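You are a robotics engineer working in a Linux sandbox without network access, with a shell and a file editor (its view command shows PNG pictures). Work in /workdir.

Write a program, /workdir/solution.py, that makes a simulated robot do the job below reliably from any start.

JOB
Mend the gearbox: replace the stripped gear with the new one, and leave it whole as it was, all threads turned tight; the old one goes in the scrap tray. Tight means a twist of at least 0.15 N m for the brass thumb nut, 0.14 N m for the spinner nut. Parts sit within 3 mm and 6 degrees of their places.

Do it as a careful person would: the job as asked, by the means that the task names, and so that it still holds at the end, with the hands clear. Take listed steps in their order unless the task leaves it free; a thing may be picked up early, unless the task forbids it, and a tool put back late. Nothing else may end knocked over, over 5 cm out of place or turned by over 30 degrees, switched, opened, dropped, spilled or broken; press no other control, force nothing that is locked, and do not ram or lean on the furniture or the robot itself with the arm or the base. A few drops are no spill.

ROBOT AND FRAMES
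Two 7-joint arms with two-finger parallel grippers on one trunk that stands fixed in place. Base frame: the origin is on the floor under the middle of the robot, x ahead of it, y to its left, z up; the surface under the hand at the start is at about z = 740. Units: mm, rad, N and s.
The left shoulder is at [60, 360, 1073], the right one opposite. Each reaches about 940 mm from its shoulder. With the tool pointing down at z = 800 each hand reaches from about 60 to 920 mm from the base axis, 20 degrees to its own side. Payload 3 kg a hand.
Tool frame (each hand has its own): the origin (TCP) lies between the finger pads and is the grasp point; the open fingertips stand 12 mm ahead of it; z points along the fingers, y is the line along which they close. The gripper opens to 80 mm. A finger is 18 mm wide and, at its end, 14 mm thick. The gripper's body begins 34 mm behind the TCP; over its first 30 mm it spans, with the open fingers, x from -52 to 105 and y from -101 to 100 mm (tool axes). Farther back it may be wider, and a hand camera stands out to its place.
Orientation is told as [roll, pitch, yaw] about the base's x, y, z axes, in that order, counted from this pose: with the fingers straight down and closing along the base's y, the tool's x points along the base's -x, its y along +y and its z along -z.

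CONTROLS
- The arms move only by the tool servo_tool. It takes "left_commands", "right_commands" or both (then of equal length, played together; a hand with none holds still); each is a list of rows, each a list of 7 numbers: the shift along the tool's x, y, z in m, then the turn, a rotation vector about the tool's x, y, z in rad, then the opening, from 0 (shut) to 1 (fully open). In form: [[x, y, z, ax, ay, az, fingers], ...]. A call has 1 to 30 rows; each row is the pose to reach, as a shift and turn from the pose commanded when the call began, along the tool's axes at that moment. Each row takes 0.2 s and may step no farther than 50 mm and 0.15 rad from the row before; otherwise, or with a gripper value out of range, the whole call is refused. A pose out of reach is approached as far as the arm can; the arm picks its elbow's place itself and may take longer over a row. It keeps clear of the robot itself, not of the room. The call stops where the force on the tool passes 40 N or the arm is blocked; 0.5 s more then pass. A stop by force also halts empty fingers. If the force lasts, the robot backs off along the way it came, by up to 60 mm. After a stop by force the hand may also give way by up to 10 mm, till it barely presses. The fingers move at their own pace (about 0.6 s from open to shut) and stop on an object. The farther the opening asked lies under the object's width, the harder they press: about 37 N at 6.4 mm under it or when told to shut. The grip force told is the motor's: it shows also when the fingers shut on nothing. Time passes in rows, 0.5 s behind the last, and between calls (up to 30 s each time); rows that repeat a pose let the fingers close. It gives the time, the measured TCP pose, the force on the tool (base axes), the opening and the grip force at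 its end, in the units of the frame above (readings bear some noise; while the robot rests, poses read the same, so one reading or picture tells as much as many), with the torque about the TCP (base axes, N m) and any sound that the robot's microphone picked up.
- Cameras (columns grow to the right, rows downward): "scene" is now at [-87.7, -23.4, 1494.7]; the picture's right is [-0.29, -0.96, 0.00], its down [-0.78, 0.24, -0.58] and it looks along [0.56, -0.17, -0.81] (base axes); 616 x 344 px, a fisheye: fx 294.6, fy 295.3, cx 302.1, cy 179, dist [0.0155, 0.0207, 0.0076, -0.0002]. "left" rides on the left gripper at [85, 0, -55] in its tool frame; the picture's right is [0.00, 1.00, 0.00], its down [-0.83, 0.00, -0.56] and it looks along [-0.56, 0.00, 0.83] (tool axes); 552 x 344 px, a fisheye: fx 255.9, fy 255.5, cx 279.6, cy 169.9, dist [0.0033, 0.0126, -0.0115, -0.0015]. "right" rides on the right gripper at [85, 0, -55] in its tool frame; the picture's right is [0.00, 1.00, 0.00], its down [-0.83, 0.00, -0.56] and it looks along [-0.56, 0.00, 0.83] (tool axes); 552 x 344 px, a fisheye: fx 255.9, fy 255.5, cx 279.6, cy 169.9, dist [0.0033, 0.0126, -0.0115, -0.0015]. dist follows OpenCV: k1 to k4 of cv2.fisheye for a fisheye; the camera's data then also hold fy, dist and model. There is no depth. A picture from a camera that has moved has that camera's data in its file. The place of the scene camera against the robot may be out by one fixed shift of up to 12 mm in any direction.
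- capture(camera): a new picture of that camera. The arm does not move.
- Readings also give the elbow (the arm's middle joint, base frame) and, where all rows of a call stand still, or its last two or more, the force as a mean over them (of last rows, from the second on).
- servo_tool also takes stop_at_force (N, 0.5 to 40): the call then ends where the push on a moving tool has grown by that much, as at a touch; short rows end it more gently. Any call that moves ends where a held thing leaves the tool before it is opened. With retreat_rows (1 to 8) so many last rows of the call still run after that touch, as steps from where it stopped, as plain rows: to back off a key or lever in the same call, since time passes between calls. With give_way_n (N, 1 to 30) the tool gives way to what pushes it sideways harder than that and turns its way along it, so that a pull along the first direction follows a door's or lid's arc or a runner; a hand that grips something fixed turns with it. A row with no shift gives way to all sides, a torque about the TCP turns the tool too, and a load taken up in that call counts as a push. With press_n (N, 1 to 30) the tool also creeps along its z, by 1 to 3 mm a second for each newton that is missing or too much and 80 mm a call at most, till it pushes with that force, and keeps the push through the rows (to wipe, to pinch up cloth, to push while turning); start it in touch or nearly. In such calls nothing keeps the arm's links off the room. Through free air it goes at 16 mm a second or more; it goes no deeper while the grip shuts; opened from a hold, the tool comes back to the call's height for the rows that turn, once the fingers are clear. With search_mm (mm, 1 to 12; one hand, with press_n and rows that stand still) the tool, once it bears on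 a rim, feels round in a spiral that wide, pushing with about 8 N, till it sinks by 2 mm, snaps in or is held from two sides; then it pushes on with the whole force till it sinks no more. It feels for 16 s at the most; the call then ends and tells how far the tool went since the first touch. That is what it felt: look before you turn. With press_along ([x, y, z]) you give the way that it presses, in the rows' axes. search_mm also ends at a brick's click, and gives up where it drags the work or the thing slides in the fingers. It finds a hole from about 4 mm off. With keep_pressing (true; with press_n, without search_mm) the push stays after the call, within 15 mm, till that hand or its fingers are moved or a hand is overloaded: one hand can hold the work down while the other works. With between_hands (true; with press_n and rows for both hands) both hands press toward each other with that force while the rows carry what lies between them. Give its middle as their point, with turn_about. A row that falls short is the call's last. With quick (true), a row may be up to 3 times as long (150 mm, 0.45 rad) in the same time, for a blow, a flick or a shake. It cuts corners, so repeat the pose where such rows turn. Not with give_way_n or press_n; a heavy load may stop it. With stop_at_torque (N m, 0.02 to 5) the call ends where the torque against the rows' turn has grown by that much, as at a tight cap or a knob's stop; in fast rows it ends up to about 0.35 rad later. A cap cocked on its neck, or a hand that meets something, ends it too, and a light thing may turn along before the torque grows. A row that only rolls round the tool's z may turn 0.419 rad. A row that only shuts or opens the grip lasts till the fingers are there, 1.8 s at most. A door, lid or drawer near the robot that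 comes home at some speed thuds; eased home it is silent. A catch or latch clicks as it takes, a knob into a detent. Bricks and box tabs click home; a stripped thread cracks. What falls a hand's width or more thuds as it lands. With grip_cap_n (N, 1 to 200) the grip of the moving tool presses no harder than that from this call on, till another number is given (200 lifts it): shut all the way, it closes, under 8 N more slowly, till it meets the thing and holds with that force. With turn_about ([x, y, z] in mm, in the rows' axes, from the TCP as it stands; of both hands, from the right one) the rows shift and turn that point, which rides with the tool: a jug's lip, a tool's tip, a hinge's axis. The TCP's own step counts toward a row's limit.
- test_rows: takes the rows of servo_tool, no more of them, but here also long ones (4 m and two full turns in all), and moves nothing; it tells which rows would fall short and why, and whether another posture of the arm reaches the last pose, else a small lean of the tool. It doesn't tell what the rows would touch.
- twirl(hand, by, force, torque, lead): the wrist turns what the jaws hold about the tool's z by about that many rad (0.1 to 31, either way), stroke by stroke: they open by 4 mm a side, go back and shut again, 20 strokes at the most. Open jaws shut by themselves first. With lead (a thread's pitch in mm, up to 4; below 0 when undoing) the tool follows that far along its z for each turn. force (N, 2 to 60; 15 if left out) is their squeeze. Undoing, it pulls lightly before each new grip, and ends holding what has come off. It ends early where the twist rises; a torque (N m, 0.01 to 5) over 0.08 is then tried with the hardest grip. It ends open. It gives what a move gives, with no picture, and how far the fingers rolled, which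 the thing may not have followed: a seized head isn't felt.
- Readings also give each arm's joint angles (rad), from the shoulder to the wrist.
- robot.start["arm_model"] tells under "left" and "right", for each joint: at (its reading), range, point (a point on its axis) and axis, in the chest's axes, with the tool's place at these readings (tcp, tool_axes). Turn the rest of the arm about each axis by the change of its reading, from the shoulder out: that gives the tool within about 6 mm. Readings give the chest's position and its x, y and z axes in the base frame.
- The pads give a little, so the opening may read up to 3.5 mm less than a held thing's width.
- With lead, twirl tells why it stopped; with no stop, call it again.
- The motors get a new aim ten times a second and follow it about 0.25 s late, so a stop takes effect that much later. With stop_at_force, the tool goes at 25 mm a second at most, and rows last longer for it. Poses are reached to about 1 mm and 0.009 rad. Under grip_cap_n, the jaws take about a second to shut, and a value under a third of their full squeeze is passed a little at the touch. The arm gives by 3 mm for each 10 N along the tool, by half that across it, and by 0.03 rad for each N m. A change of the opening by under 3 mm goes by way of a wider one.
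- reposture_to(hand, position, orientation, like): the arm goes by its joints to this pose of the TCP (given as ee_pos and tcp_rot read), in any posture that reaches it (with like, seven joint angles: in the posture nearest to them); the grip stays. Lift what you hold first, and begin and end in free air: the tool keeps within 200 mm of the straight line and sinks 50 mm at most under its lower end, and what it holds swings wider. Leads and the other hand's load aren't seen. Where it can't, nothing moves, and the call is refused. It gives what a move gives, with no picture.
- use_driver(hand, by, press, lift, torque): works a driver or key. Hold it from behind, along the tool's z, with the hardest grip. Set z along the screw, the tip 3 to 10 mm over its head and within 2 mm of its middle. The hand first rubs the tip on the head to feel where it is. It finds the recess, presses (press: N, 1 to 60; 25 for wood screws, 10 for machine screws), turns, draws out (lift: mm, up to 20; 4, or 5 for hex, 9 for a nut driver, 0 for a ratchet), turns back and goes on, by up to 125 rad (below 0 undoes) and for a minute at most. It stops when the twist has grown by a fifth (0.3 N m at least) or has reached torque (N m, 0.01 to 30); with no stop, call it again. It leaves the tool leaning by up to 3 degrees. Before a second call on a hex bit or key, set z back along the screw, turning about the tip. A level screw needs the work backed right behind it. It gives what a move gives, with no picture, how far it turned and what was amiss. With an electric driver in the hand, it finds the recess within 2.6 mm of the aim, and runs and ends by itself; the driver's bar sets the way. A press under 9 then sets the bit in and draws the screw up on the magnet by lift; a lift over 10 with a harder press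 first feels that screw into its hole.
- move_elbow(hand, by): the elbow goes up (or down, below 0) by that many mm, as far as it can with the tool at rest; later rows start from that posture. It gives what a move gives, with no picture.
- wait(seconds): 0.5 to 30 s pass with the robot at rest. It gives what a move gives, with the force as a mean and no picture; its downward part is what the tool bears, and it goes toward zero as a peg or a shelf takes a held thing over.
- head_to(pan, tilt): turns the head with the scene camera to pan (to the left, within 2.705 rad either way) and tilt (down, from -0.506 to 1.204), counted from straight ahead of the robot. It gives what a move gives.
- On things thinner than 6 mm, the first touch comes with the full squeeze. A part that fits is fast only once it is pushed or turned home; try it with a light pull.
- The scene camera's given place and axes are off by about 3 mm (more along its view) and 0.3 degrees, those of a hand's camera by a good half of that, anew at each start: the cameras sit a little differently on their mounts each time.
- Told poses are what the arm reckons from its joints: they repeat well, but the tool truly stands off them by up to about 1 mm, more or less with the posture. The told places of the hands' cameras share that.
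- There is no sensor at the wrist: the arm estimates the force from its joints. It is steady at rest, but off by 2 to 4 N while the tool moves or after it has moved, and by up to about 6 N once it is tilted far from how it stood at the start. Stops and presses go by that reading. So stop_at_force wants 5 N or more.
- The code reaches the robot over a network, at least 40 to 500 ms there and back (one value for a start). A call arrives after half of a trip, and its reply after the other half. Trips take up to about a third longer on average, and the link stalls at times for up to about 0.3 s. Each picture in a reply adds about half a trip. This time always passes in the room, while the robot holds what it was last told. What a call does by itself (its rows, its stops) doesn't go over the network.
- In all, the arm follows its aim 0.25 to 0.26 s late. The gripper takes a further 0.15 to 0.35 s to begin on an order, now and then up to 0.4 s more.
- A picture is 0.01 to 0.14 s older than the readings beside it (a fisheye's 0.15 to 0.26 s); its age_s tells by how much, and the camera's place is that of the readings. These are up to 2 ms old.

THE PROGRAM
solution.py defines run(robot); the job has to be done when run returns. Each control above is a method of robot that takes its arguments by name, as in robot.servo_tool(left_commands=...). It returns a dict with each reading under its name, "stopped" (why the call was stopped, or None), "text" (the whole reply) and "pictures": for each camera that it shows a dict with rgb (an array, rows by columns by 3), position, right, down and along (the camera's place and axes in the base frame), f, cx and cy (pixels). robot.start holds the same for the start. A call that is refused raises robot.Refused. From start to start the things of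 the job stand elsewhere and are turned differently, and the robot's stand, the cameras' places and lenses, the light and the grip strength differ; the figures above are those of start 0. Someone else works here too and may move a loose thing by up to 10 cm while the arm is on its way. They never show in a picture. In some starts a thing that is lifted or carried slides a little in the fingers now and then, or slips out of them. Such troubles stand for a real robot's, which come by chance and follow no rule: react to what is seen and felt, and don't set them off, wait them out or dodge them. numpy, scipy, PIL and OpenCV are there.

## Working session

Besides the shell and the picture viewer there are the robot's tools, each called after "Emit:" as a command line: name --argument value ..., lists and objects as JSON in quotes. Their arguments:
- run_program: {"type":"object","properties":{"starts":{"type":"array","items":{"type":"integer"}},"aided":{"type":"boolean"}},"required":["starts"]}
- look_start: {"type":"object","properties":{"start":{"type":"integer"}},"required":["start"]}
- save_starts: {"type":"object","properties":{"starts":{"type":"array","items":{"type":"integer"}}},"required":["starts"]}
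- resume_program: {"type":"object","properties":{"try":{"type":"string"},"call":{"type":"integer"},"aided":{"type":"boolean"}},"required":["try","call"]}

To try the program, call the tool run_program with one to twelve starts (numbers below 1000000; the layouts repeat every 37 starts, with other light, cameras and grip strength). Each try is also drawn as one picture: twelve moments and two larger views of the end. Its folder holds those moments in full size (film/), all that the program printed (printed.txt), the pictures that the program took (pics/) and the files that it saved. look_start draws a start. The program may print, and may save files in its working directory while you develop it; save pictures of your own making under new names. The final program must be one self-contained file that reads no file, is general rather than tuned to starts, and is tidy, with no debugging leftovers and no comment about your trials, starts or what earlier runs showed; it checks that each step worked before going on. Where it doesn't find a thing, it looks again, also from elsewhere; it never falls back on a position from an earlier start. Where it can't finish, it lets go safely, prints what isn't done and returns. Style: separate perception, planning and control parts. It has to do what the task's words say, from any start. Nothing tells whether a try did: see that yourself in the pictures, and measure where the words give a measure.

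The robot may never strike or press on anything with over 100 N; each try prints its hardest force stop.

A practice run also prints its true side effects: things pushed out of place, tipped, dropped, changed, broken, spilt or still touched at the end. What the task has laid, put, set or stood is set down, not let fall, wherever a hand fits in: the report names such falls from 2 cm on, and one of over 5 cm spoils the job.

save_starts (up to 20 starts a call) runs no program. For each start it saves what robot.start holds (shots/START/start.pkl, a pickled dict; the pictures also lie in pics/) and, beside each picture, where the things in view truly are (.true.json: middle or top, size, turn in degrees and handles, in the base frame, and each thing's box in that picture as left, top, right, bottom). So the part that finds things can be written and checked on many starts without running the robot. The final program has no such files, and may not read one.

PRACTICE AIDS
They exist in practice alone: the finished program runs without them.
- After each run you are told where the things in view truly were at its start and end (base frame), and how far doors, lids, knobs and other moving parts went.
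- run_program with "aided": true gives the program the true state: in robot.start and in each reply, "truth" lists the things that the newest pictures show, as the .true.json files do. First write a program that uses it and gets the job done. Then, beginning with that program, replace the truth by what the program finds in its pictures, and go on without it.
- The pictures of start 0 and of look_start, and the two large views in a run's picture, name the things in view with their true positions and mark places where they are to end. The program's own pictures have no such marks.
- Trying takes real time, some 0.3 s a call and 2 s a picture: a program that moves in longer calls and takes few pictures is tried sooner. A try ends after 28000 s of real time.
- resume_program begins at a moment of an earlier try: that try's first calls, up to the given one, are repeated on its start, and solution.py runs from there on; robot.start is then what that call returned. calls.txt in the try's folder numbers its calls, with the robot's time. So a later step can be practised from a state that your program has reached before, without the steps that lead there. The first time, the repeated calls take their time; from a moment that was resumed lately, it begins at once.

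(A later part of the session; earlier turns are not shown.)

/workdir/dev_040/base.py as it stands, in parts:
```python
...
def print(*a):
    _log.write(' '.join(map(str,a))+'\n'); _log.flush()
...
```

```bash
cd /workdir && cat dev/p_ctrl.py
```

```text
# ----------------------------------------------------------------------------------------
# Control
# ----------------------------------------------------------------------------------------

MAX_STEPS = 29
ELBOW_SWING = 1.25
STRAIGHT_ELBOW, BENT_ELBOW = 0.6, 1.0
PRESS = 1.5     # the arm gives by 0.3 mm a newton, so aiming this far too low presses with 5 N


class Hand:
    """One arm with its gripper and camera. It keeps the commanded pose and the last readings."""

    def __init__(self, robot, name):
        self.robot, self.name = robot, name
        shoulder = np.add(robot.start["chest position"], robot.start["arm_model"][name]["point"][0])
        self.arm = Arm(1 if name == "left" else -1, tuple(shoulder))
        self.read(robot.start)
        self.adopt_reading()
        self.easy_joints = self.joints
        self.opening = min(self.width, FULL_OPENING)
        self.camera = self.load = None

    def read(self, reply):
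        self.pos = np.array(reply[self.name + "_ee_pos"], float)
        self.rot = np.array(reply[self.name + "_tcp_rot"], float)
        self.joints = [float(angle) for angle in reply[self.name + "_joint angles"]]
        self.width = reply[self.name + "_gripper_width"]
        self.stopped = reply["stopped"] or ""

    def adopt_reading(self):
        roll, pitch = np.where(np.abs(self.rot[:2]) > 0.03, self.rot[:2], 0.0)
        self.aim = Pose(self.pos, self.arm.nearest_yaw(self.pos, self.rot[2]), pitch, roll)
        self.drifted = None

    def look(self):
        picture = self.robot.capture(camera=self.name)["pictures"][self.name]
        self.camera = self.camera or Camera(picture, self.width)
        hiding = [self.aim.to_base(box(*ranges)) for ranges in finger_boxes(self.width)]
        return self.camera.view(picture, hiding + (self.load.pieces(self.aim) if self.load else []))

    def stray_turn(self):
        """The turn from the aim to the measured pose."""
        return Rotation.from_matrix(Pose(self.pos, *self.rot[::-1]).axes @ self.aim.axes.T).as_rotvec()

    def note_drift(self):
        """Rows are relative, so small errors add up. In free air the readings show them."""
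        half_turn = Rotation.from_rotvec(self.stray_turn() / 2).as_matrix()
        self.drifted = (self.aim.pos + self.pos) / 2, half_turn @ self.aim.axes

    def rows(self, steps):
        """The steps as rows of a call, led by one that takes out any drift."""
        origin, axes = self.drifted or (self.aim.pos, self.aim.axes)
        rows, turn = [], np.zeros(3)
        for pose, opening in [(self.aim, self.opening)] * bool(self.drifted) + steps:
            nearest = Rotation.from_matrix(axes.T @ pose.axes).as_rotvec()
            angle = max(np.linalg.norm(nearest), 1e-9)
            turn = min((nearest * (1 + 2 * np.pi * k / angle) for k in (0, -1, 1)),
                       key=lambda option: np.linalg.norm(option - turn))
            shift = axes.T @ (pose.pos - origin) / 1000
            rows.append([float(v) for v in (*shift, *turn, opening / FULL_OPENING)])
        return rows

    def play(self, steps, **options):
        """Go through the steps, each a pose and an opening; tells whether they ran to their end."""
        for first in range(0, len(steps), MAX_STEPS):
            self.servo(steps[first:first + MAX_STEPS], **options)
            if self.stopped:
                return False
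        return True

    def servo(self, steps, **options):
        self.read(self.robot.servo_tool(**{self.name + "_commands": self.rows(steps)}, **options))
        (self.aim, self.opening), self.drifted = steps[-1], None
        touched = "stop_at_force" in options and "force" in self.stopped
        if touched:
            self.aim = self.aim.at_height(self.pos[2])
        if np.linalg.norm(self.pos - self.aim.pos) > 8 or np.linalg.norm(self.stray_turn()) > 0.07:
            self.stopped, touched = self.stopped or "it fell short", False
        if self.stopped and not touched:
            self.adopt_reading()
        if self.load:
            self.check_load()

    def check_load(self):
        stopped, load = self.stopped, self.load
        if "left the tool" in stopped:
            self.read(self.robot.wait(seconds=1))
            self.stopped = stopped
        caught = "limit" in stopped and distance(self.pos, load.pose.pos) < 5
        if self.width < EMPTY_GRIP or caught:
            self.release(load.kind)
            raise Slipped(Thing(load.kind.part, at(self.pos, TABLE), load.yaw(self.aim)))

    def follow(self, poses, opening=None, step=40.0):
        """Go from pose to pose along straight lines."""
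        opening = self.opening if opening is None else opening
        steps = [(pose, opening) for start, end in zip([self.aim, *poses], poses)
                 for pose in start.line_to(end, step)]
        if not self.play(steps):
            raise Stopped(f"the {self.name} hand was stopped: {self.stopped}")

    def move(self, pose, opening=None, step=40.0):
        self.follow([pose], opening, step)

    def fly(self, poses, opening=None, step=40.0):
        """Follow the poses through free air."""
        try:
            self.follow(poses, opening, step)
        except Stopped:
            self.bend_elbow()
            raise
        self.note_drift()

    def travel(self, pose, opening=None):
        """Go to the pose over the top of all that stands on the bench."""
        start, goal = self.arm.aloft(self.aim), self.arm.aloft(pose)
        if distance(start.pos, goal.pos) > 1 or any(start.angles != goal.angles):
            if self.aim.pos[2] < TRAVEL_HEIGHT - 1:
                self.fly([start], step=30)
            if start.leans or goal.leans:
                pivot = self.arm.turning_place(start, goal)
                self.fly([start.over(pivot), goal.over(pivot)], opening)
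            self.fly([goal], opening)
        if np.linalg.norm(self.aim.pos - pose.pos) > 0.01 or opening not in (None, self.opening):
            self.fly([pose], opening, step=30)

    def unwind(self):
        """Bring back an elbow that has swung round, as that narrows what the wrist can do."""
        if abs(self.joints[2]) > ELBOW_SWING and not self.load:
            self.travel(self.arm.lookout())
            self.reposture(self.aim, self.easy_joints)

    def bend_elbow(self):
        """Free an elbow that has gone straight, as moves of the tool may not get it out of there."""
        if self.joints[3] < STRAIGHT_ELBOW:
            with suppress(Stopped):
                self.move(self.arm.aloft(self.aim))
            self.reposture(self.arm.drawn_in(self.aim, 30), [*self.joints[:3], BENT_ELBOW, *self.joints[4:]])

    def reposture(self, pose, like):
        with suppress(self.robot.Refused):
            self.read(self.robot.reposture_to(hand=self.name, position=pose.pos.tolist(), like=like,
                                              orientation=wrap(pose.angles[::-1]).tolist()))
            self.adopt_reading()

    def sink(self, z, step, force):
        """Sink towards the height z until the force is felt; tells whether it got there."""
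        steps = [(pose, self.opening) for pose in self.aim.line_to(self.aim.at_height(z), step)]
        return self.play(steps, stop_at_force=force)

    def feel_down(self, z, slow_from=None):
        """Sink towards the height z; tells whether something was met on the way.

        The force estimate is noisy, so a stop counts only if a second push gains nothing.
        """
        if slow_from is not None and self.aim.pos[2] > slow_from:
            self.sink(slow_from, step=5, force=9)
        for _ in range(8):
            if self.sink(z, step=2.5, force=6):
                if self.pos[2] < z + 1.2:
                    return False
                break
            stop = self.pos[2]
            self.play([(self.aim.at_height(stop - PRESS - 0.3), self.opening)])
            if self.stopped or self.pos[2] > stop - 0.7:
                break
        self.play([(self.aim.at_height(self.pos[2]), self.opening)])
        return True

    def pulls_free(self):
        """Whether what the fingers are shut on follows a light pull."""
        start = self.pos[2]
        self.move(self.aim.at_height(start + 3))
        return self.pos[2] > start + 1.5

    def drag(self, poses):
        """Put the fingertips on what lies under the first pose and slide it along, pressing lightly."""
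        top = poses[0].pos[2]
        self.travel(poses[0].at_height(top + 25), DRAG_OPENING)
        if self.feel_down(top - 20):
            steps = [(pose.at_height(self.pos[2]), DRAG_OPENING) for pose in poses for _ in range(2)]
            self.servo(steps, press_n=9, press_along=[float(v) for v in -UP @ self.aim.axes])
            self.adopt_reading()
        self.move(self.aim.shifted(10 * UP))

    def spans(self, part):
        return part.width - part.slack < self.width < part.width + 1.5

    def grip(self, part, pose=None):
        """Shut on the part; given a pose close by, open a little and go there first."""
        self.load, steps = None, []
        if pose:
            steps = [(p, part.width + 9) for p in [self.aim, *self.aim.line_to(pose), pose]]
        self.play(steps + [(pose or self.aim, 0.0)])
        if not self.spans(part):
            self.play([(self.aim, 0.0)] * 3)
        if self.stopped or not self.spans(part):
            self.release(part)
            raise Missed(f"the fingers did not close on the {part.name}")

    def release(self, part):
        self.load = None
        self.play([(self.aim, part.width + FINGER_ROOM)])

    def unclasp(self):
        """Let go of anything that the fingers are shut on without carrying it."""
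        if not self.load and self.opening == 0:
            self.play([(self.aim, min(self.width + FINGER_ROOM, FULL_OPENING))])

    def twirl(self, part, torque):
        """Turn the nut on a little; tells whether the twist rose to the torque."""
        self.read(self.robot.twirl(hand=self.name, by=2, force=60, torque=torque, lead=part.pitch))
        self.adopt_reading()
        self.opening = self.width
        return "rose to the torque" in self.stopped
```

```bash
cd /workdir && sed -n 1,330p dev/p_job.py
```

```text
# ----------------------------------------------------------------------------------------
# The job
# ----------------------------------------------------------------------------------------

ATTEMPTS = 8
LANDING_LEVELS = (TABLE + 7, DECK + 4, NUT.seat, PROPELLER.seat)
NUDGES = [np.zeros(2)] + [size * heading(k * QUARTER + size) for size in (0.9, 1.8) for k in range(4)]


class Bench:
    """What is known of the bench, and the looking that keeps it up to date."""

    def __init__(self, hands):
        self.hands = hands
        self.things = {}
        self.doubtful = set()       # parts that may have fallen or toppled since they were last held
        self.misses = Counter()     # grips in a row that came to nothing
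        self.mat = self.table = self.leaflets = BENCH.blank() > 0

    def note(self, thing):
        self.things[thing.kind.part] = thing
        return thing

    def terrain(self, *without):
        return Terrain([thing for kind, thing in self.things.items() if kind not in without], self.leaflets)

    def others(self, sought):
        """The things that may hide the sought one or pass for it."""
        return [thing for kind, thing in self.things.items() if kind is not sought
                and (kind.width or kind is STAND or (kind, sought) == (TRAY, GUARD))]

    def use(self, arm):
        """The hand of this arm, ready for work and with the other one out of its way."""
        other, hand = sorted(self.hands, key=lambda hand: hand.arm == arm)
        other.travel(other.arm.rest())
        hand.unwind()
        return hand

    def look(self, hand, pose):
        """A view of the table from the pose, or from as near it as the hand gets."""
        with suppress(Stopped):
            hand.travel(pose, None if hand.load else FULL_OPENING)
        view = hand.look()
        view.confine(self.table)
        return view

    def survey(self):
        """Find the gearbox, the tray, the new gear and the parts board from high up."""
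        views, found, sought = [], {}, (TRAY, GUARD, NEW_GEAR, BOARD)
        for shift in ((0, 0), (-130, 0), (30, 130), (-60, 260)):
            for hand in self.hands:
                hand.travel(hand.arm.lookout(*shift), FULL_OPENING)
                views.append(hand.look())
            for kind in [kind for kind in sought if kind not in found]:
                guess = Thing(kind, at((700, 0), GUARD.seat if kind is GUARD else TABLE))
                likeness, thing = best(view.find(guess, 750, found.values()) for view in views)
                if likeness > GOOD_LIKENESS:
                    found[kind] = thing
            if len(found) == len(sought):
                break
        for kind in (TRAY, GUARD, NEW_GEAR):
            if kind not in found:
                raise Lost(f"the {kind.name} is nowhere to be seen")
        self.things = found
        self.note_gearbox(found[GUARD].pos, found[GUARD].yaw)
        self.mat = find_mat(views)
        self.leaflets = find_leaflets(views, self.mat, self.things.values())
        self.table = (hull_of(self.mat) > 0) & (Terrain([], self.leaflets).heights <= TABLE)

    def note_gearbox(self, xy, yaw):
        """Note the gearbox with all its parts. Its y points to the robot."""
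        stand = self.note(Thing(STAND, at(xy, TABLE), QUARTER + wrap(yaw - QUARTER, np.pi)))
        for part in (*STRIP_ORDER, OLD_GEAR):
            self.note(seated(part, stand))

    def measure_gearbox(self, hand):
        """Place the gearbox by its thumb nuts, seen slantwise. Their spacing tells how far off they are."""
        stand = self.things[STAND]
        for back, height in ((115, 210), (90, 195), (140, 250)):
            hand.travel(Pose(stand.point(0, back, height), stand.yaw - QUARTER), FULL_OPENING)
            view = hand.look()
            likenesses, nuts = zip(*(view.find(self.things[nut], 35) for nut in NUTS))
            span, middle = nuts[0].pos - nuts[1].pos, (nuts[0].pos + nuts[1].pos) / 2
            scale = 2 * STUD_OFFSET / max(np.linalg.norm(span), 1)
            if min(likenesses) > FAIR_LIKENESS and abs(scale - 1) < 0.05:
                return self.note_gearbox(view.eye + scale * (middle - view.eye), np.arctan2(span[1], span[0]))
        raise Trouble("the gearbox cannot be made out from close by")

    def spot(self, view, kind, reach):
        """Look for the thing, upright, in the view and note its place; tells whether it was there."""
        last = self.things[kind]
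        likeness, thing = view.find(last, reach, self.others(kind))
        if likeness < GOOD_LIKENESS:
            return False
        if kind.width and distance(thing.pos, last.pos) > 8:
            supports = {BOARD, TRAY} & self.things.keys()
            for support in supports:
                self.spot(view, support, 130)
            settled = Terrain(map(self.things.get, supports), BENCH.blank()).settled(thing)
            _, thing = view.find(settled, 30, self.others(kind))
        self.note(view.centred_on_holes(thing) if kind.holes else thing)
        return True

    def track_down(self, hand, view, part, reach, unchecked):
        """Take a close look at whatever in the view might be the part; tells whether it was found."""
        last, others, terrain = self.things[part], self.others(part), self.terrain(part)
        matches = []
        for z in LANDING_LEVELS:
            guess = Thing(part, at(last.pos, z), last.yaw)
            showing = view.flatten(view.evidence(guess, others) > 0, BENCH, z + part.level) > 0
            allowed = unchecked & grown(showing, 9) & grown(np.abs(terrain.heights - z) < 12, 12)
            for _ in range(4 if z < DECK else 1):
                matches.append(view.find(guess, reach, others, allowed))
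                allowed &= ~BENCH.within(1.5 * part.radius, matches[-1][1].pos)
        for likeness, guess in sorted(matches, key=lambda match: -match[0]):
            if likeness > FAINT_LIKENESS and BENCH.read(unchecked, guess.pos):
                if self.examine(hand, guess, terrain):
                    return True
                unchecked &= ~BENCH.within(12, guess.pos)
        return False

    def examine(self, hand, guess, terrain):
        """Look at the part from three sides and note how it lies; tells whether it was there."""
        part = guess.kind
        views = [self.look(hand, pose) for pose in slant_viewpoints(hand.arm, guess, terrain)]
        likeness, thing = recognise(views, [*terrain.ledges(guess)] or [(guess, self.table)], self.others(part))
        if likeness < (CLOSE_LIKENESS if part.colour == "grey" else GOOD_LIKENESS):
            return False
        flat = terrain.settled(thing)
        if (abs(thing.slope) > 0.04 or abs(thing.pos[2] - flat.pos[2]) > 4 or thing.pos[2] > TABLE + 20
                or part is GUARD and not terrain.is_level_under(thing)):
            thing = replace(thing, kind=thing.kind.askew())
        elif not part.round:
            thing = flat
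        self.doubtful.add(part)
        self.note(thing)
        return True

    def locate(self, hand, kind):
        """Find the thing where it was last known or around there."""
        unchecked = self.table.copy()
        for pose, reach in viewpoints(hand.arm, self.things[kind], self.terrain(kind)):
            view = self.look(hand, pose)
            if (kind not in self.doubtful and self.spot(view, kind, reach)
                    or kind.width and self.track_down(hand, view, kind, reach + 130, unchecked)):
                return self.things[kind]
        raise Lost(f"the {kind.name} is nowhere to be seen")

    def is_in_place(self, hand, kind):
        """Whether the hand's camera sees the thing where it was."""
        last = self.things[kind]
        likeness, thing = hand.look().find(last, 15, self.others(kind))
        return likeness > GOOD_LIKENESS and distance(thing.point(60), last.point(60)) < 8

    def free_place(self, hand, part, holds, near, allowed=True):
        """A place on the mat for the part that suits the holds, checked by a look from above."""
        terrain = self.terrain(part)
        for _ in range(6):
            thing = plan_free_place(part, holds, near, self.mat & allowed, terrain)
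            above = Pose(at(thing.pos, TRAVEL_HEIGHT), hand.arm.azimuth(thing.pos))
            hand.travel(plan_look(hand.arm, above, self.terrain()))
            view = hand.look()
            movable = pieces_of(other for other in self.things.values() if other.kind.width)
            news = view.on_bench(view.seen & ~view.covered_by(movable)) & BENCH.within(150, thing.pos)
            self.mat = np.where(news, find_mat([view]), self.mat)
            if free_room(part, thing.pos, thing.yaw, self.mat, terrain) > 6:
                return thing
        raise Trouble(f"there is no free place for the {part.name}")

    def take_up(self, hand, thing):
        """Count the thing as held from now on."""
        hand.load = Load(thing, hand.aim.at_height(hand.pos[2]))
        del self.things[thing.kind.part]
        self.misses[thing.kind.part] = 0
        if thing.kind.upright:
            self.doubtful.discard(thing.kind.part)

    def carry(self, hand, goal):
        """Take what the hand holds to above the goal."""
        hand.fly(plan_carry(hand.arm, hand.load, hand.aim, goal, self.things[STAND], self.terrain()), step=35)


class Gearbox:
    """Where the parts sit in the gearbox, and how a hand gets them off and on."""

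    def __init__(self, hand, bench):
        self.hand, self.bench = hand, bench
        self.stand, self.studs = bench.things[STAND], {}
        self.mounted = {*STRIP_ORDER, OLD_GEAR}

    def seat(self, part):
        """The part at its place, by what the hand has felt of the shaft and the studs."""
        thing = seated(part, self.stand)
        xy, yaw = self.studs.get(part, thing.pos[:2]), thing.yaw
        if part is GUARD and len(self.studs) == 2:
            span = self.studs[NUTS[0]] - self.studs[NUTS[1]]
            xy, yaw = np.mean([xy, *self.studs.values()], axis=0), np.arctan2(span[1], span[0])
        thing = Thing(part, at(xy, part.seat), yaw)
        return replace(thing, yaw=self.hand.arm.easy_yaw(thing))

    def seat_pose(self, part):
        thing = self.seat(part)
        return grip_pose(thing, thing.yaw)

    def mount(self, part):
        self.mounted.add(part)
        self.bench.note(self.seat(part))

    def stroke(self, part, xy):
        """The yaws between which the wrist works a nut, and how far the nut travels meanwhile."""
        low, high = self.hand.arm.yaw_range(xy, outward=3.0)
        return low, high, part.pitch * (high - low) / (2 * np.pi)

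    def close_on(self, part, pose):
        hand = self.hand
        hand.travel(pose.at_height(max(pose.pos[2], part.seat + part.height) + 28), part.width + FINGER_ROOM)
        if hand.feel_down(pose.pos[2], slow_from=pose.pos[2] + 3) and hand.pos[2] > pose.pos[2] + 3:
            raise Missed(f"something is in the way of the {part.name}")
        hand.grip(part)

    def detach(self, part):
        """Get the part into the fingers and free of its thread or nearly off the shaft."""
        hand, pose = self.hand, self.seat_pose(part)
        if part.pitch:
            self.unscrew(part, pose)
        else:
            self.close_on(part, pose)
        underside = hand.pos[2] - part.grip + 1 if part.pitch else part.seat
        self.mounted.discard(part)
        self.bench.take_up(hand, Thing(part, at(self.seat(part).pos, underside), hand.aim.yaw))
        if not part.pitch:
            hand.move(hand.aim.over(hand.pos).at_height(SHAFT_TOP + hand.load.hang(hand.aim) - 6), step=6)

    def unscrew(self, part, pose):
        """Undo the nut stroke by stroke, until it follows a light pull."""
        hand, home, centres = self.hand, pose.pos[2], []
        low, high, lead = self.stroke(part, pose.pos)
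        self.close_on(part, replace(pose, yaw=low + QUARTER))
        hand.grip(part, Pose(at(hand.pos, home), low))
        hand.move(hand.aim.over(hand.pos))
        for stroke in range(1, int(part.thread / lead) + 10):
            centres.append(hand.pos[:2])
            hand.move(Pose(at(np.mean(centres[-4:], axis=0), hand.pos[2] + lead), high))
            if hand.pulls_free():
                break
            centres.append(hand.pos[:2])
            hand.grip(part, Pose(at(hand.aim.pos, home + min(stroke * lead, part.thread)), low))
        else:
            hand.release(part)
            raise Trouble(f"the {part.name} does not come off")
        if len(centres) > 6 and part is SPINNER:
            self.stand = replace(self.stand, pos=at(np.mean(centres, axis=0), TABLE))
        elif len(centres) > 6:
            self.studs[part] = np.mean(centres, axis=0)

    def attach(self, part):
        """Put the part in the fingers onto its place and see that it is home."""
        pose = self.seat_pose(part).at_height(part.seat + self.hand.load.hang(self.hand.aim))
        if part.pitch:
            self.start_thread(part, pose)
            self.screw_home(part)
        else:
            self.slide_on(part, pose)
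        self.press_home(part)
        if part is PROPELLER:
            self.line_up(part)

    def slide_on(self, part, pose):
        """Lower the part over the shaft, jiggling it wherever it catches."""
        hand, home, jiggles = self.hand, pose.pos[2], 0
        self.bench.carry(hand, pose)
        for attempt, nudge in enumerate(NUDGES[1:] + NUDGES):
            hand.feel_down(home - 4)
            height = hand.pos[2] - home
            jiggles += height < 11
            if height < 1.5 or jiggles > 4:
                hand.release(part)
                return self.mount(part)
            if height < 11:
                turn = (0.07 if part.round else 0.012) * (-1) ** attempt * (1 + attempt // 2 % 2)
                pressed = hand.aim.shifted(-2.5 * UP)
                hand.follow([pressed.turned(share * turn) for share in (0, 0.5, 1, 1, part.round)])
                hand.move(hand.aim.at_height(hand.pos[2] + 1))
            else:
                hand.move(hand.aim.shifted(2 * UP))
                hand.move(hand.aim.over(pose.pos[:2] + nudge))
        hand.move(hand.aim.over(pose.pos).at_height(SHAFT_TOP + home - part.seat + 3), step=6)
        raise Mishap(f"the {part.name} does not go over the shaft")

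    def press_home(self, part):
        """Press lightly on the part's top, which also tells how high it sits."""
        hand = self.hand
        touch = part.seat + part.height + FINGERTIP
        hand.move(hand.aim.at_height(touch + 14), step=15)
        hand.move(hand.aim, opening=0 if part.pitch else 10)
        if not hand.feel_down(touch - 5) or abs(hand.pos[2] - touch) > 2.5:
            raise Mishap(f"the {part.name} does not sit on its seat")

    def line_up(self, part):
        """A part held by its hub can twist in the fingers; if it has, turn it back on the shaft."""
        hand, bench, pose = self.hand, self.bench, self.seat_pose(part)
        above = plan_look(hand.arm, pose.shifted(at(20 * heading(pose.yaw), 100)), bench.terrain())
        for _ in range(3):
            likeness, thing = bench.look(hand, above).find(self.seat(part), 5, bench.others(part))
            twist = wrap(thing.yaw - pose.yaw, np.pi)
            if likeness < GOOD_LIKENESS or abs(twist) < 0.04:
                return
            self.close_on(part, pose.turned(twist))
            hand.move(hand.aim.turned(-twist))
            hand.release(part)

    def start_thread(self, part, pose):
        """Set the nut on its thread and turn it until it withstands a light pull."""
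        hand, mouth = self.hand, pose.pos[2] + part.thread
        low, high, lead = self.stroke(part, pose.pos)
        self.bench.carry(hand, replace(pose, yaw=high))
        for nudge in NUDGES[:5]:
            if nudge.any():
                hand.move(Pose(at(pose.pos[:2] + nudge, hand.aim.pos[2]), high))
            hand.feel_down(mouth - 4)
            hand.move(hand.aim.shifted(-PRESS * UP))
            hand.move(replace(hand.aim, yaw=low).shifted(-lead * UP))
            if not hand.pulls_free():
                return self.mount(part)
        raise Mishap(f"the {part.name} does not take the thread")

    def screw_home(self, part):
        """Turn until the pads slip on the nut, then have the wrist confirm the twist."""
```

```bash
cd /workdir && sed -n '331,$p' dev/p_job.py
```

```text
        hand, seat, stalls = self.hand, self.seat_pose(part), 0
        low, high, lead = self.stroke(part, seat.pos)
        for stroke in range(1, int(part.thread / lead) + 10):
            pose = seat.shifted(max(part.thread - stroke * lead, 0) * UP)
            hand.grip(part, replace(pose, yaw=high))
            start = hand.pos[2]
            # Aimed a little high, the hand sinks only while the thread draws it down.
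            hand.move(replace(pose, yaw=low).at_height(start + 0.6))
            stalls = stalls + 1 if hand.pos[2] > start else 0
            if stalls >= 2 or stroke * lead > part.thread + 1:
                hand.grip(part, replace(pose, yaw=(low + high) / 2))
                if hand.twirl(part, part.torque + 0.03):
                    return hand.release(part)
        hand.release(part)
        raise Mishap(f"the {part.name} does not get tight")


class Job:
    """The steps of the repair. Each can be begun anew from wherever its part has got to."""

    def __init__(self, robot):
        self.hands = [Hand(robot, "left"), Hand(robot, "right")]
        self.bench = Bench(self.hands)
        self.worker = self.gearbox = None
        self.steps = ([(f"take off the {part.name}", self.strip, part) for part in STRIP_ORDER]
                      + [("put the stripped gear in the scrap tray", self.scrap, OLD_GEAR)]
                      + [(f"fit the {part.name}", self.fit, part) for part in BUILD_ORDER]
                      + [("see that the stripped gear is still in the tray", self.scrap, OLD_GEAR)])

    def mend(self):
        bench = self.bench
        bench.survey()
        self.hands.sort(key=lambda hand: distance(hand.arm.shoulder, bench.things[STAND].pos))
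        self.worker = bench.use(self.hands[0].arm)
        if BOARD in bench.things:
            bench.locate(self.worker, BOARD)
        bench.measure_gearbox(self.worker)
        self.gearbox = Gearbox(self.worker, bench)
        while self.steps:
            self.persist(*self.steps[0][1:])
            self.steps.pop(0)

    def persist(self, step, part):
        """Run the step until it has worked."""
        for _ in range(ATTEMPTS):
            try:
                for hand in self.hands:
                    hand.unclasp()
                    if hand.load:
                        self.put_away(hand)
                return step(part)
            except Mishap as mishap:
                print(f"{mishap}; trying again")
                self.note_mishap(part, mishap)
        raise Trouble(f"the {part.name} gave trouble {ATTEMPTS} times")

    def note_mishap(self, part, mishap):
        """A part that slipped near the gearbox is felt for on its seat before it is looked for."""
        if isinstance(mishap, Slipped):
            fallen = self.bench.note(mishap.thing)
            self.bench.doubtful.add(fallen.kind)
            if fallen.kind is part and distance(fallen.pos, self.gearbox.seat(part).pos) < PORCH + 30:
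                self.gearbox.mounted.add(part)
        elif isinstance(mishap, Missed) and part in self.bench.doubtful:
            self.gearbox.mounted.discard(part)
        self.bench.doubtful.add(part)

    def strip(self, part):
        try:
            self.take(part, [Hold(self.worker.arm)])
        except Lost as trouble:
            print(f"{trouble}; leaving it until the gearbox is bare")
        else:
            self.put_away(self.worker)

    def fit(self, part):
        if part in self.gearbox.mounted:
            self.strip(part)
        wanted = [Hold(self.worker.arm, centred=part.round)]
        self.take(part, wanted)
        if self.worker.load.kind.astray:        # it may sit askew in the fingers
            self.put_away(self.worker)
            self.take(part, wanted)
        self.gearbox.attach(part)

    def scrap(self, part):
        bench = self.bench
        if part not in self.gearbox.mounted and self.is_scrapped(part):
            return
        tray, terrain = bench.locate(self.nearest_hand(TRAY), TRAY), bench.terrain(part)
        wanted = [hold for hold in ways_to_hold(part, self.arms) if plan_tray_place(hold, part, tray, terrain)]
        if not wanted:
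            raise Lost("neither hand reaches into the scrap tray")
        hold = self.take(part, wanted)
        if not self.lay_on(TRAY, hold, plan_tray_place):
            raise Mishap("the scrap tray is no longer where this hand can get at it")
        if not self.is_scrapped(part):
            raise Mishap("the stripped gear stands outside the scrap tray")

    def is_scrapped(self, part):
        hand = self.nearest_hand(part)
        gear = self.bench.locate(hand, part)
        return in_tray(gear, self.bench.locate(hand, TRAY))

    @property
    def arms(self):
        return [hand.arm for hand in self.hands]

    def nearest_hand(self, kind):
        """The hand to look for the thing with: the working one, unless the thing is beyond it."""
        place, arm = self.bench.things[kind].pos, self.worker.arm
        if distance(place, arm.shoulder) > ARM_LENGTH + 100:
            arm = min(self.arms, key=lambda arm: distance(place, arm.shoulder))
        return self.bench.use(arm)

    def take(self, part, wanted):
        """Get the part, upright, into one of the wanted holds, if need be by way of places on the mat."""
        bench, mounted = self.bench, self.gearbox.mounted
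        for _ in range(ATTEMPTS):
            if part in mounted:
                thing, hold = self.gearbox.seat(part), Hold(self.worker.arm, centred=part.round)
            else:
                thing, hold = self.get_at(part, wanted)
            hand, upright = bench.use(hold.arm), hold.righting(thing.kind.lean)
            served = next((other for other in wanted if hold.serves_as(other)), None)
            served = served if thing.kind.upright or thing.kind.roll and not hold.pitch else None
            place = None if served else bench.free_place(hand, part, [upright, hold, wanted[0]], thing.pos)
            if part in mounted:
                self.gearbox.detach(part)
            elif not self.pick_up(hand, hold, thing):
                continue
            if thing.kind.roll and not hold.pitch:
                self.turn_over(hand)
            if served:
                return served
            self.set_down(hand, upright, place)
        raise Lost(f"the {part.name} cannot be got into the hand that needs it")

    def get_at(self, part, wanted):
        """The part as it lies and a hold for it. One that is hemmed in or eludes the grip is freed first."""
        bench = self.bench
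        for _ in range(ATTEMPTS):
            thing, terrain = bench.locate(self.nearest_hand(part), part), bench.terrain(part)
            pick = plan_pick(self.arms, wanted, thing, terrain)
            drag = (not pick or bench.misses[part] > 1) and self.drag_for(thing, terrain)
            if drag:
                self.slide(*drag)
            elif pick:
                return pick
            else:
                self.make_room(thing)
        raise Lost(f"the {part.name} cannot be got into the open")

    def drag_for(self, thing, terrain):
        return plan_drag(self.arms, thing, self.bench.things[STAND], self.bench.table, terrain)

    def slide(self, arm, poses, result):
        bench, part = self.bench, result.kind.part
        bench.doubtful.add(part)
        bench.use(arm).drag(poses)
        bench.note(result)
        bench.misses[part] = 0

    def make_room(self, thing):
        """Move a loose part that is in the way well clear of the thing."""
        bench, reach = self.bench, thing.kind.radius + 110
        loose = [part for part, other in bench.things.items()
                 if part.width and other is not thing and part not in self.gearbox.mounted
                 and distance(other.pos, thing.pos) < reach
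                 and plan_pick(self.arms, [], other, bench.terrain(part))]
        if not loose:
            raise Lost(f"neither hand can get at the {thing.kind.name}")

        def rank(part):
            terrain = bench.terrain(part, thing.kind.part)
            helps = plan_pick(self.arms, [], thing, terrain) or self.drag_for(thing, terrain)
            return not helps, distance(bench.things[part].pos, thing.pos)

        part = min(loose, key=rank)
        hold = self.take(part, ways_to_hold(part, self.arms))
        hand, away = bench.use(hold.arm), ~BENCH.within(reach, thing.pos)
        self.set_down(hand, hold, bench.free_place(hand, part, [hold], hand.pos, away))

    def pick_up(self, hand, hold, thing):
        """Grip the thing; tells whether it was still there at a last close look."""
        bench, kind, terrain = self.bench, thing.kind, self.bench.terrain(thing.kind.part)
        pose, opening = plan_grip(hold, thing, terrain), kind.width + FINGER_ROOM
        if not hold.pitch and not kind.astray:
            closer = pose.shifted(at((20 - kind.offset) * heading(pose.yaw), 100))
            view, examined = bench.look(hand, plan_look(hand.arm, closer, terrain)), kind in bench.doubtful
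            if not bench.spot(view, kind, 8 if examined else 130) and not examined:
                bench.doubtful.add(kind)
                return False
            if distance(bench.things[kind].pos, thing.pos) > 8 and not examined:
                return False
            thing = bench.things[kind]
            pose = plan_grip(hold, thing, terrain) or pose
        above = pose.at_height(max(pose.pos[2], thing.pos[2] + kind.height + FINGERTIP) + 22)
        is_lined_up = hand.aim.pitch == pose.pitch and abs(hand.aim.yaw - pose.yaw) < 0.2
        if is_lined_up and distance(hand.pos, pose.pos) < 30:
            hand.fly([hand.aim.over(pose.pos)], opening)
            hand.fly([above], step=30)
        else:
            hand.travel(above, opening)
        bench.doubtful.add(kind.part)
        bench.misses[kind.part] += 1
        if hand.feel_down(pose.pos[2], slow_from=pose.pos[2] + 3):
            if hand.pos[2] > pose.pos[2] + 3:
                raise Missed(f"something is in the way of the {kind.name}")
            hand.move(hand.aim.shifted(0.8 * UP))
        hand.grip(kind)
        if hold.centred:
            hand.grip(kind, hand.aim.turned(hold.sweep))
        bench.take_up(hand, thing)
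        return True

    def turn_over(self, hand):
        """Roll the propeller about its length: the other hand turns it by a blade while this one lets go."""
        helper = next(other for other in self.hands if other is not hand)
        showing, approach, turned = plan_turnover(hand.arm)
        self.bench.carry(hand, showing)
        hand.fly([showing])
        helper.fly(approach[:1], opening=40)
        helper.fly(approach[1:], step=15)
        helper.move(helper.aim, opening=0)
        load, hand.load = hand.load, None
        hand.play([(hand.aim, 50)])
        helper.play([(pose, 0) for pose in helper.aim.line_to(turned)])
        hand.play([(hand.aim, 0)])
        hand.load = replace(load, thing=replace(load.thing, kind=PROPELLER.askew()))
        helper.move(helper.aim, opening=40)
        helper.follow([helper.aim.over(approach[1].pos), *approach[1::-1], helper.arm.rest()])
        hand.move(hand.aim)

    def hover(self, hand, hold, thing):
        """Carry what the hand holds to above where it is to stand as this thing."""
        pose = plan_grip(hold, thing, self.bench.terrain())
        if pose is None:
            raise Mishap(f"the hand has no room to set the {thing.kind.name} down")
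        self.bench.carry(hand, pose)

    def lower(self, hand, thing):
        """Lower what the hand holds until it rests, and let go."""
        kind = hand.load.kind
        floor = self.bench.terrain().lowest(hand.aim, kind.width)
        rest = max(thing.pos[2] + hand.load.hang(hand.aim), floor)
        if not hand.feel_down(floor - 20, slow_from=rest + 12) or hand.pos[2] > rest + 20:
            raise Mishap(f"the {kind.name} does not come to rest as it should")
        self.bench.note(replace(thing, yaw=hand.load.yaw(hand.aim)))
        hand.release(kind)

    def set_down(self, hand, hold, thing):
        self.hover(hand, hold, thing)
        self.lower(hand, thing)

    def lay_on(self, support, hold, plan_place):
        """Set the load down at its planned place on the support; tells whether there was one."""
        bench, hand = self.bench, self.bench.use(hold.arm)
        for located in (False, True):
            thing = plan_place(hold, hand.load.kind.part, bench.things[support], bench.terrain())
            if thing is None:
                return False
            self.hover(hand, hold, thing)
            if located or bench.is_in_place(hand, support):
                break
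            try:
                bench.locate(hand, support)
            except Lost:
                return False
        self.lower(hand, thing)
        return True

    def put_away(self, hand):
        """Lay what the hand holds on the parts board, or else on the mat."""
        load = hand.load
        hold = Hold(hand.arm, hand.aim.pitch, turn=load.pose.yaw - load.thing.yaw)
        has_slot = load.kind.upright and load.kind.part in BOARD_SLOTS and BOARD in self.bench.things
        if not (has_slot and self.lay_on(BOARD, hold, plan_slot)):
            self.set_down(hand, hold, self.bench.free_place(hand, load.kind.part, [hold], hand.pos))

    def withdraw(self):
        """Set down whatever is still held and take the hands away."""
        for hand in self.hands:
            try:
                if hand.load:
                    self.put_away(hand)
            except Trouble as trouble:
                print(trouble)
                if hand.load and hand.feel_down(TABLE):
                    hand.release(hand.load.kind)
            hand.unclasp()
            hand.travel(hand.arm.rest())


def run(robot):
    job = Job(robot)
    for stage in (job.mend, job.withdraw):
        try:
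            stage()
        except (Trouble, robot.Refused) as trouble:
            print(f"Stopped: {trouble}.")
    if job.steps:
        print("Not done: " + "; ".join(name for name, _, _ in job.steps) + ".")
    else:
        print("The gearbox is mended and the stripped gear is in the scrap tray.")
```

```bash
cd /workdir && for s in 28 31 34; do echo == $s; cat runs/042_start$s/printed.txt; ls runs/042_start$s/pics/*.png | tail -8; done; cat dev/tp.py; tail -5 runs/042_start28/calls.txt
```

```text
== 28
the second thumb nut has left the fingers; trying again
the fingers did not close on the second thumb nut; trying again
The gearbox is mended and the stripped gear is in the scrap tray.
runs/042_start28/pics/412_left.png
runs/042_start28/pics/415_left.png
runs/042_start28/pics/434_left.png
runs/042_start28/pics/444_left.png
runs/042_start28/pics/446_left.png
runs/042_start28/pics/449_left.png
runs/042_start28/pics/496_left.png
runs/042_start28/pics/498_left.png
== 31
The gearbox is mended and the stripped gear is in the scrap tray.
runs/042_start31/pics/324_left.png
runs/042_start31/pics/371_left.png
runs/042_start31/pics/374_left.png
runs/042_start31/pics/393_left.png
runs/042_start31/pics/395_left.png
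runs/042_start31/pics/398_left.png
runs/042_start31/pics/445_left.png
runs/042_start31/pics/447_left.png
== 34
the left hand was stopped: stopped in row 3 (left hand): the force on the tool passed its limit at 40 N (the readings are from after the stop); the commanded pose is now the measured one; trying again
The gearbox is mended and the stripped gear is in the scrap tray.
runs/042_start34/pics/390_left.png
runs/042_start34/pics/392_left.png
runs/042_start34/pics/395_left.png
runs/042_start34/pics/468_left.png
runs/042_start34/pics/475_left.png
runs/042_start34/pics/478_left.png
runs/042_start34/pics/524_left.png
runs/042_start34/pics/526_left.png
import sys,json,glob,pickle,time; sys.path.insert(0,'/workdir/dev')
exec(''.join(open(f'/workdir/dev/p_{n}.py').read() for n in ('head','perc','plan','ctrl','job')))
from truth import *
np.set_printoptions(precision=2,suppress=True,linewidth=200)
def pic(f):
    f=f.replace('.png',''); d=json.load(open(f+'.json')); d={k:(np.array(v) if isinstance(v,list) else v) for k,v in d.items()}; d['rgb']=cv2.imread(f+'.png')[...,::-1].copy(); return d
def hiding(p,w,extra=()):
    A=np.array([p['right'],p['down'],p['along']]); R=A.T@CAMERA_AXES; tcp=p['position']-R@CAMERA_PLACE
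    return [tcp+box(*b)@R.T for b in finger_boxes(w)]+list(extra)
PAL=np.array([[90,110,60],[200,60,0],[220,220,220],[80,150,200],[0,220,255],[0,0,220]],np.uint8)
def show(v,things=()):
    a=v.picture['rgb'][...,::-1].copy(); b=PAL[v.colours]; b[~v.seen]//=3
    for t in things:
        for p in t.pieces:
            h=cv2.convexHull(v.pixels(p).astype(np.float32)); cv2.polylines(a,[np.round(h*16).astype(np.int32)],True,(0,255,0),1,cv2.LINE_AA,4)
    return np.hstack([a,b])
def run_pics(d):
    M=[json.loads(l) for l in open(d+'/meta.jsonl')]
    F=[f for f in sorted(glob.glob(d+'/pics/*.png'),key=lambda f:int(f.split('/')[-1].split('_')[0])) if '/000' not in f and 'scene' not in f]
    M=[m for m in M if m['camera']!='scene']
    return list(zip(F[len(F)-len(M):],M))
443 999.5 s servo_tool
444 999.6 s capture
445 1000.7 s servo_tool
446 1000.8 s capture
447 1004.9 s servo_tool
```

```bash
cd /workdir && cat runs/042_start27/printed.txt; ls runs/042_start27/pics/*.png | tail -50; sed -n '425,560p' runs/042_start27/calls.txt | cut -c1-160
```

```text
the guard has left the fingers; trying again
the first thumb nut has left the fingers; trying again
the fingers did not close on the first thumb nut; trying again
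something is in the way of the second thumb nut; trying again
the second thumb nut has left the fingers; trying again
the fingers did not close on the second thumb nut; trying again
Stopped: the second thumb nut is nowhere to be seen.
Not done: fit the second thumb nut; fit the propeller; fit the spinner nut; see that the stripped gear is still in the tray.
runs/042_start27/pics/229_right.png
runs/042_start27/pics/239_right.png
runs/042_start27/pics/241_right.png
runs/042_start27/pics/244_left.png
runs/042_start27/pics/247_left.png
runs/042_start27/pics/269_left.png
runs/042_start27/pics/272_left.png
runs/042_start27/pics/284_left.png
runs/042_start27/pics/287_left.png
runs/042_start27/pics/291_left.png
runs/042_start27/pics/295_left.png
runs/042_start27/pics/299_left.png
runs/042_start27/pics/302_left.png
runs/042_start27/pics/306_left.png
runs/042_start27/pics/310_left.png
runs/042_start27/pics/319_left.png
runs/042_start27/pics/327_left.png
runs/042_start27/pics/330_left.png
runs/042_start27/pics/354_left.png
runs/042_start27/pics/357_left.png
runs/042_start27/pics/378_left.png
runs/042_start27/pics/382_left.png
runs/042_start27/pics/386_left.png
runs/042_start27/pics/390_left.png
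runs/042_start27/pics/394_left.png
runs/042_start27/pics/440_left.png
runs/042_start27/pics/443_left.png
runs/042_start27/pics/452_left.png
runs/042_start27/pics/456_left.png
runs/042_start27/pics/460_left.png
runs/042_start27/pics/464_left.png
runs/042_start27/pics/468_left.png
runs/042_start27/pics/480_left.png
runs/042_start27/pics/483_left.png
runs/042_start27/pics/485_left.png
runs/042_start27/pics/488_left.png
runs/042_start27/pics/492_left.png
runs/042_start27/pics/496_left.png
runs/042_start27/pics/499_left.png
runs/042_start27/pics/512_left.png
runs/042_start27/pics/514_left.png
runs/042_start27/pics/516_left.png
runs/042_start27/pics/518_left.png
runs/042_start27/pics/520_left.png
runs/042_start27/pics/522_left.png
runs/042_start27/pics/524_left.png
runs/042_start27/pics/526_left.png
runs/042_start27/pics/528_left.png
runs/042_start27/pics/531_left.png
runs/042_start27/pics/533_left.png
425 868.7 s servo_tool
426 871.0 s servo_tool
427 872.6 s wait
428 873.9 s servo_tool
429 875.2 s servo_tool
430 877.0 s servo_tool
431 877.1 s capture
432 879.3 s servo_tool
433 879.4 s capture
434 883.3 s servo_tool
435 883.4 s capture
436 887.5 s servo_tool
437 889.0 s servo_tool
438 889.1 s capture
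439 890.8 s servo_tool
440 894.5 s servo_tool
441 896.1 s servo_tool
442 896.2 s capture
443 897.9 s servo_tool
444 901.7 s servo_tool
445 903.2 s servo_tool
446 903.3 s capture
447 906.1 s servo_tool
448 911.1 s servo_tool
449 911.2 s capture
450 916.9 s servo_tool
451 918.3 s servo_tool
452 920.2 s servo_tool
453 922.2 s servo_tool
454 923.2 s servo_tool
455 924.4 s servo_tool
456 925.6 s servo_tool
457 926.6 s servo_tool
458 928.7 s servo_tool
459 934.7 s servo_tool
460 935.9 s servo_tool
461 935.9 s capture
462 938.3 s servo_tool
463 938.4 s capture
464 942.2 s servo_tool
465 942.3 s capture
466 945.8 s servo_tool
467 945.9 s capture
468 953.1 s servo_tool
469 953.2 s capture
470 956.9 s servo_tool
471 957.0 s capture
472 963.5 s servo_tool
473 963.6 s capture
474 967.2 s servo_tool
475 967.3 s capture
476 973.4 s servo_tool
477 973.5 s capture
478 977.2 s servo_tool
479 977.3 s capture
480 984.2 s servo_tool
481 984.3 s capture
482 989.6 s servo_tool
```

```bash
cd /workdir && python3 -c "
import cv2,numpy as np
fs=['runs/042_start28/pics/498_left.png','runs/042_start31/pics/447_left.png','runs/042_start34/pics/526_left.png','runs/042_start28/pics/496_left.png','runs/042_start31/pics/445_left.png','runs/042_start34/pics/524_left.png']
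im=[cv2.imread(f) for f in fs]
cv2.imwrite('/tmp/a.png',np.vstack([np.hstack(im[:3]),np.hstack(im[3:])]))
fs=['runs/042_start27/pics/%d_left.png'%i for i in (480,483,485,488,492,496,499,512,514)]
im=[cv2.imread(f) for f in fs]
cv2.imwrite('/tmp/b.png',np.vstack([np.hstack(im[i:i+3]) for i in (0,3,6)]))
"
```

```text
(no output)
```

View /tmp/a.png

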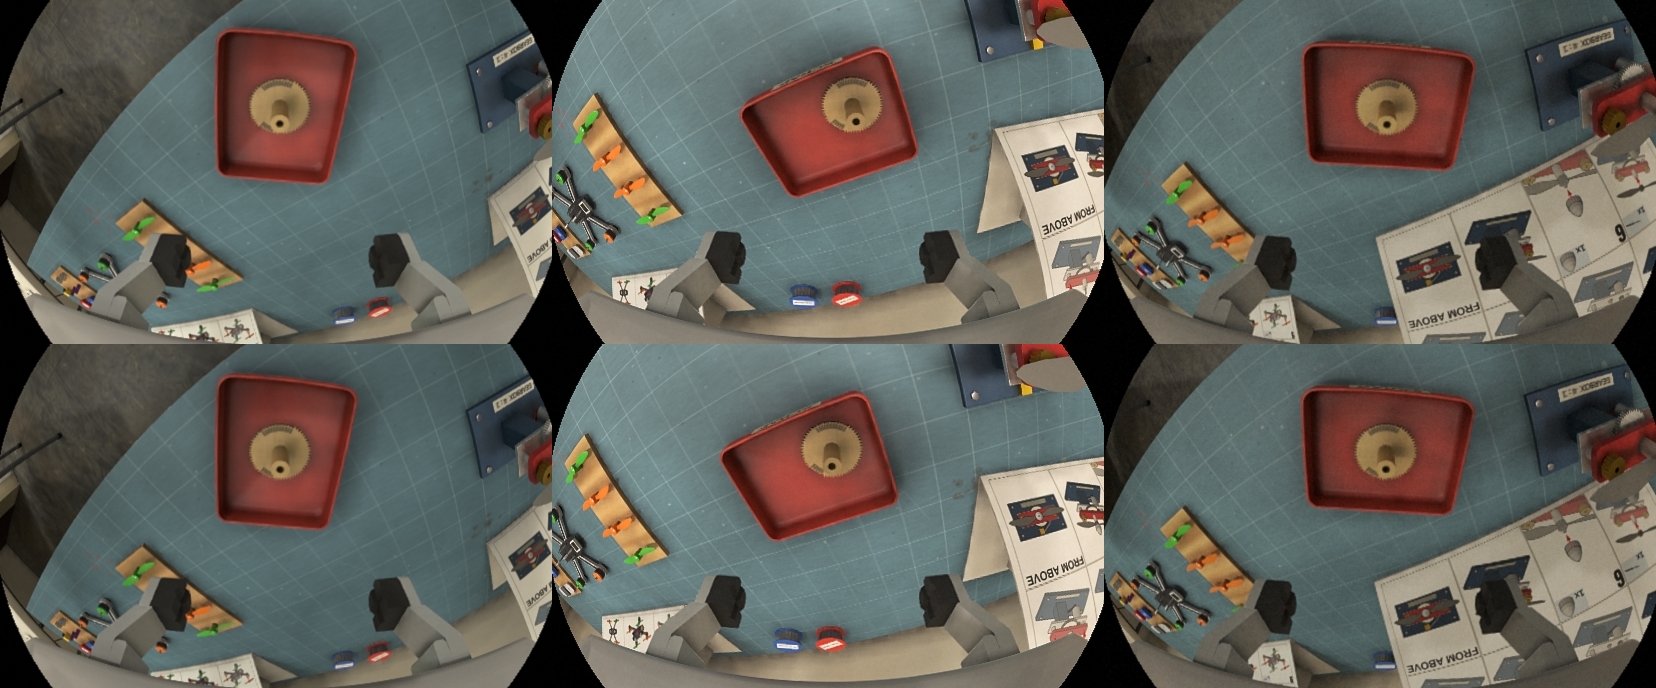

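View /tmp/b.png

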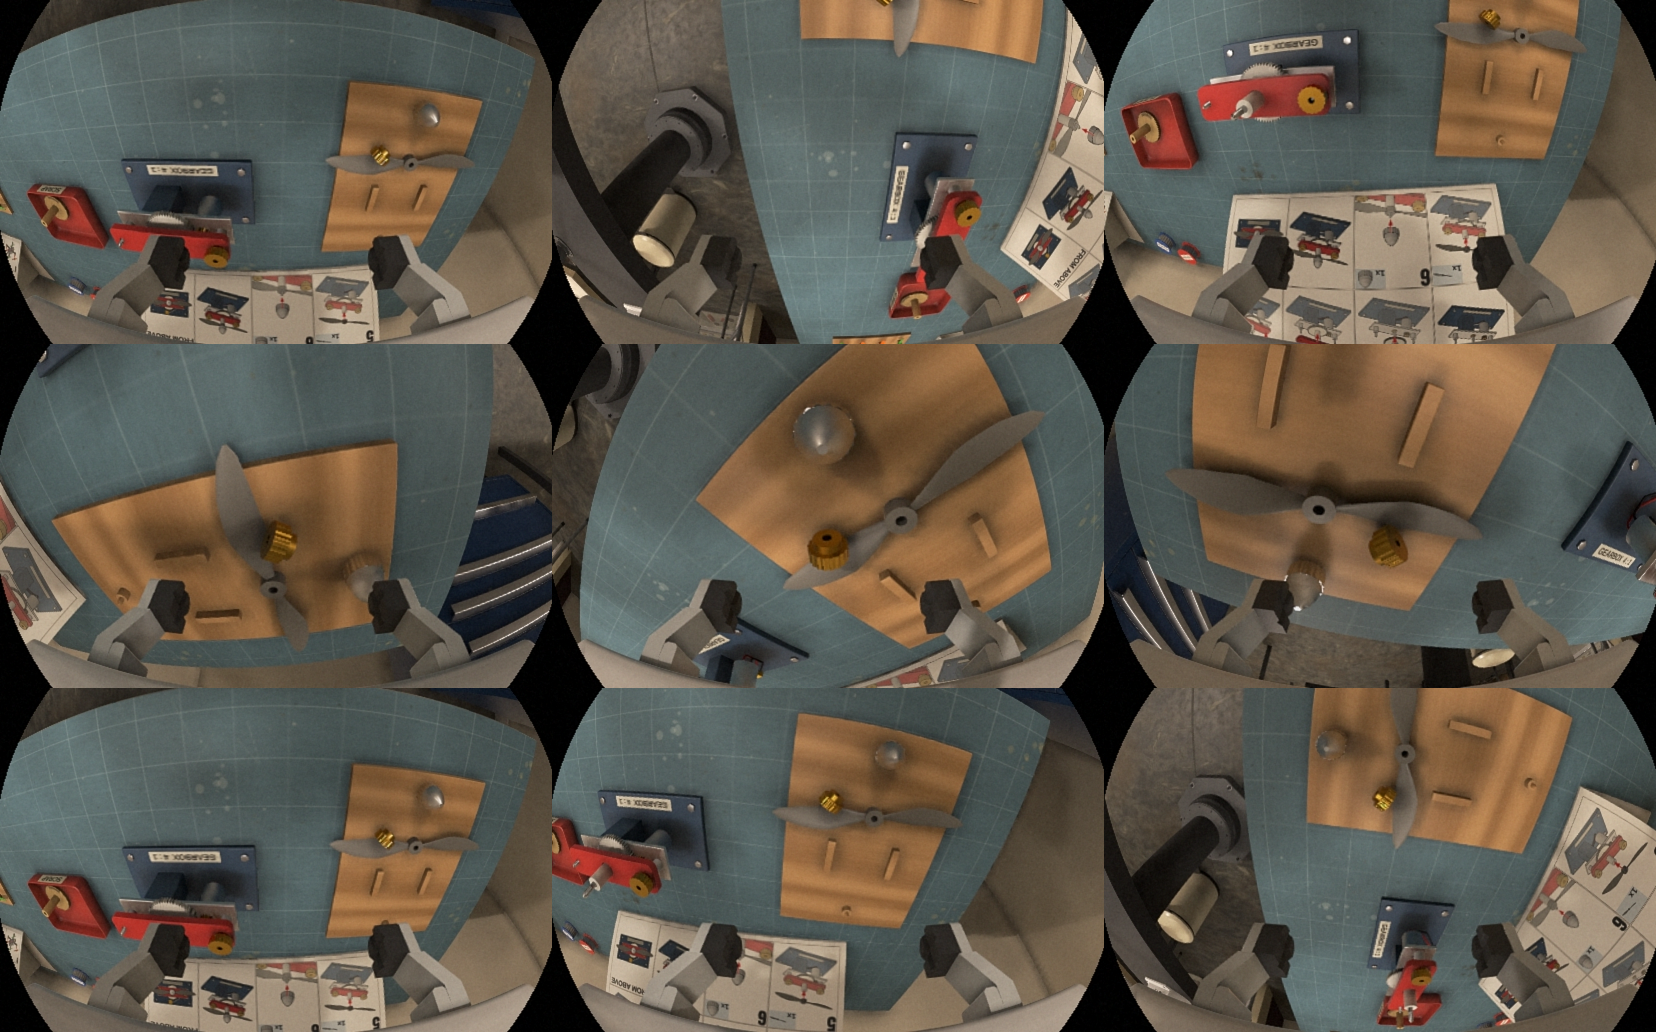

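```bash
cd /workdir && python3 -c "
import cv2,numpy as np,glob
rows=[]
for s in (28,31,34):
    fs=sorted(glob.glob(f'runs/042_start{s}/pics/*_left.png'),key=lambda f:int(f.split('/')[-1].split('_')[0]))[-5:-2]
    print(fs)
    rows.append(np.hstack([cv2.imread(f) for f in fs]))
cv2.imwrite('/tmp/a.png',np.vstack(rows))
"
```

```text
['runs/042_start28/pics/444_left.png', 'runs/042_start28/pics/446_left.png', 'runs/042_start28/pics/449_left.png']
['runs/042_start31/pics/393_left.png', 'runs/042_start31/pics/395_left.png', 'runs/042_start31/pics/398_left.png']
['runs/042_start34/pics/468_left.png', 'runs/042_start34/pics/475_left.png', 'runs/042_start34/pics/478_left.png']
```

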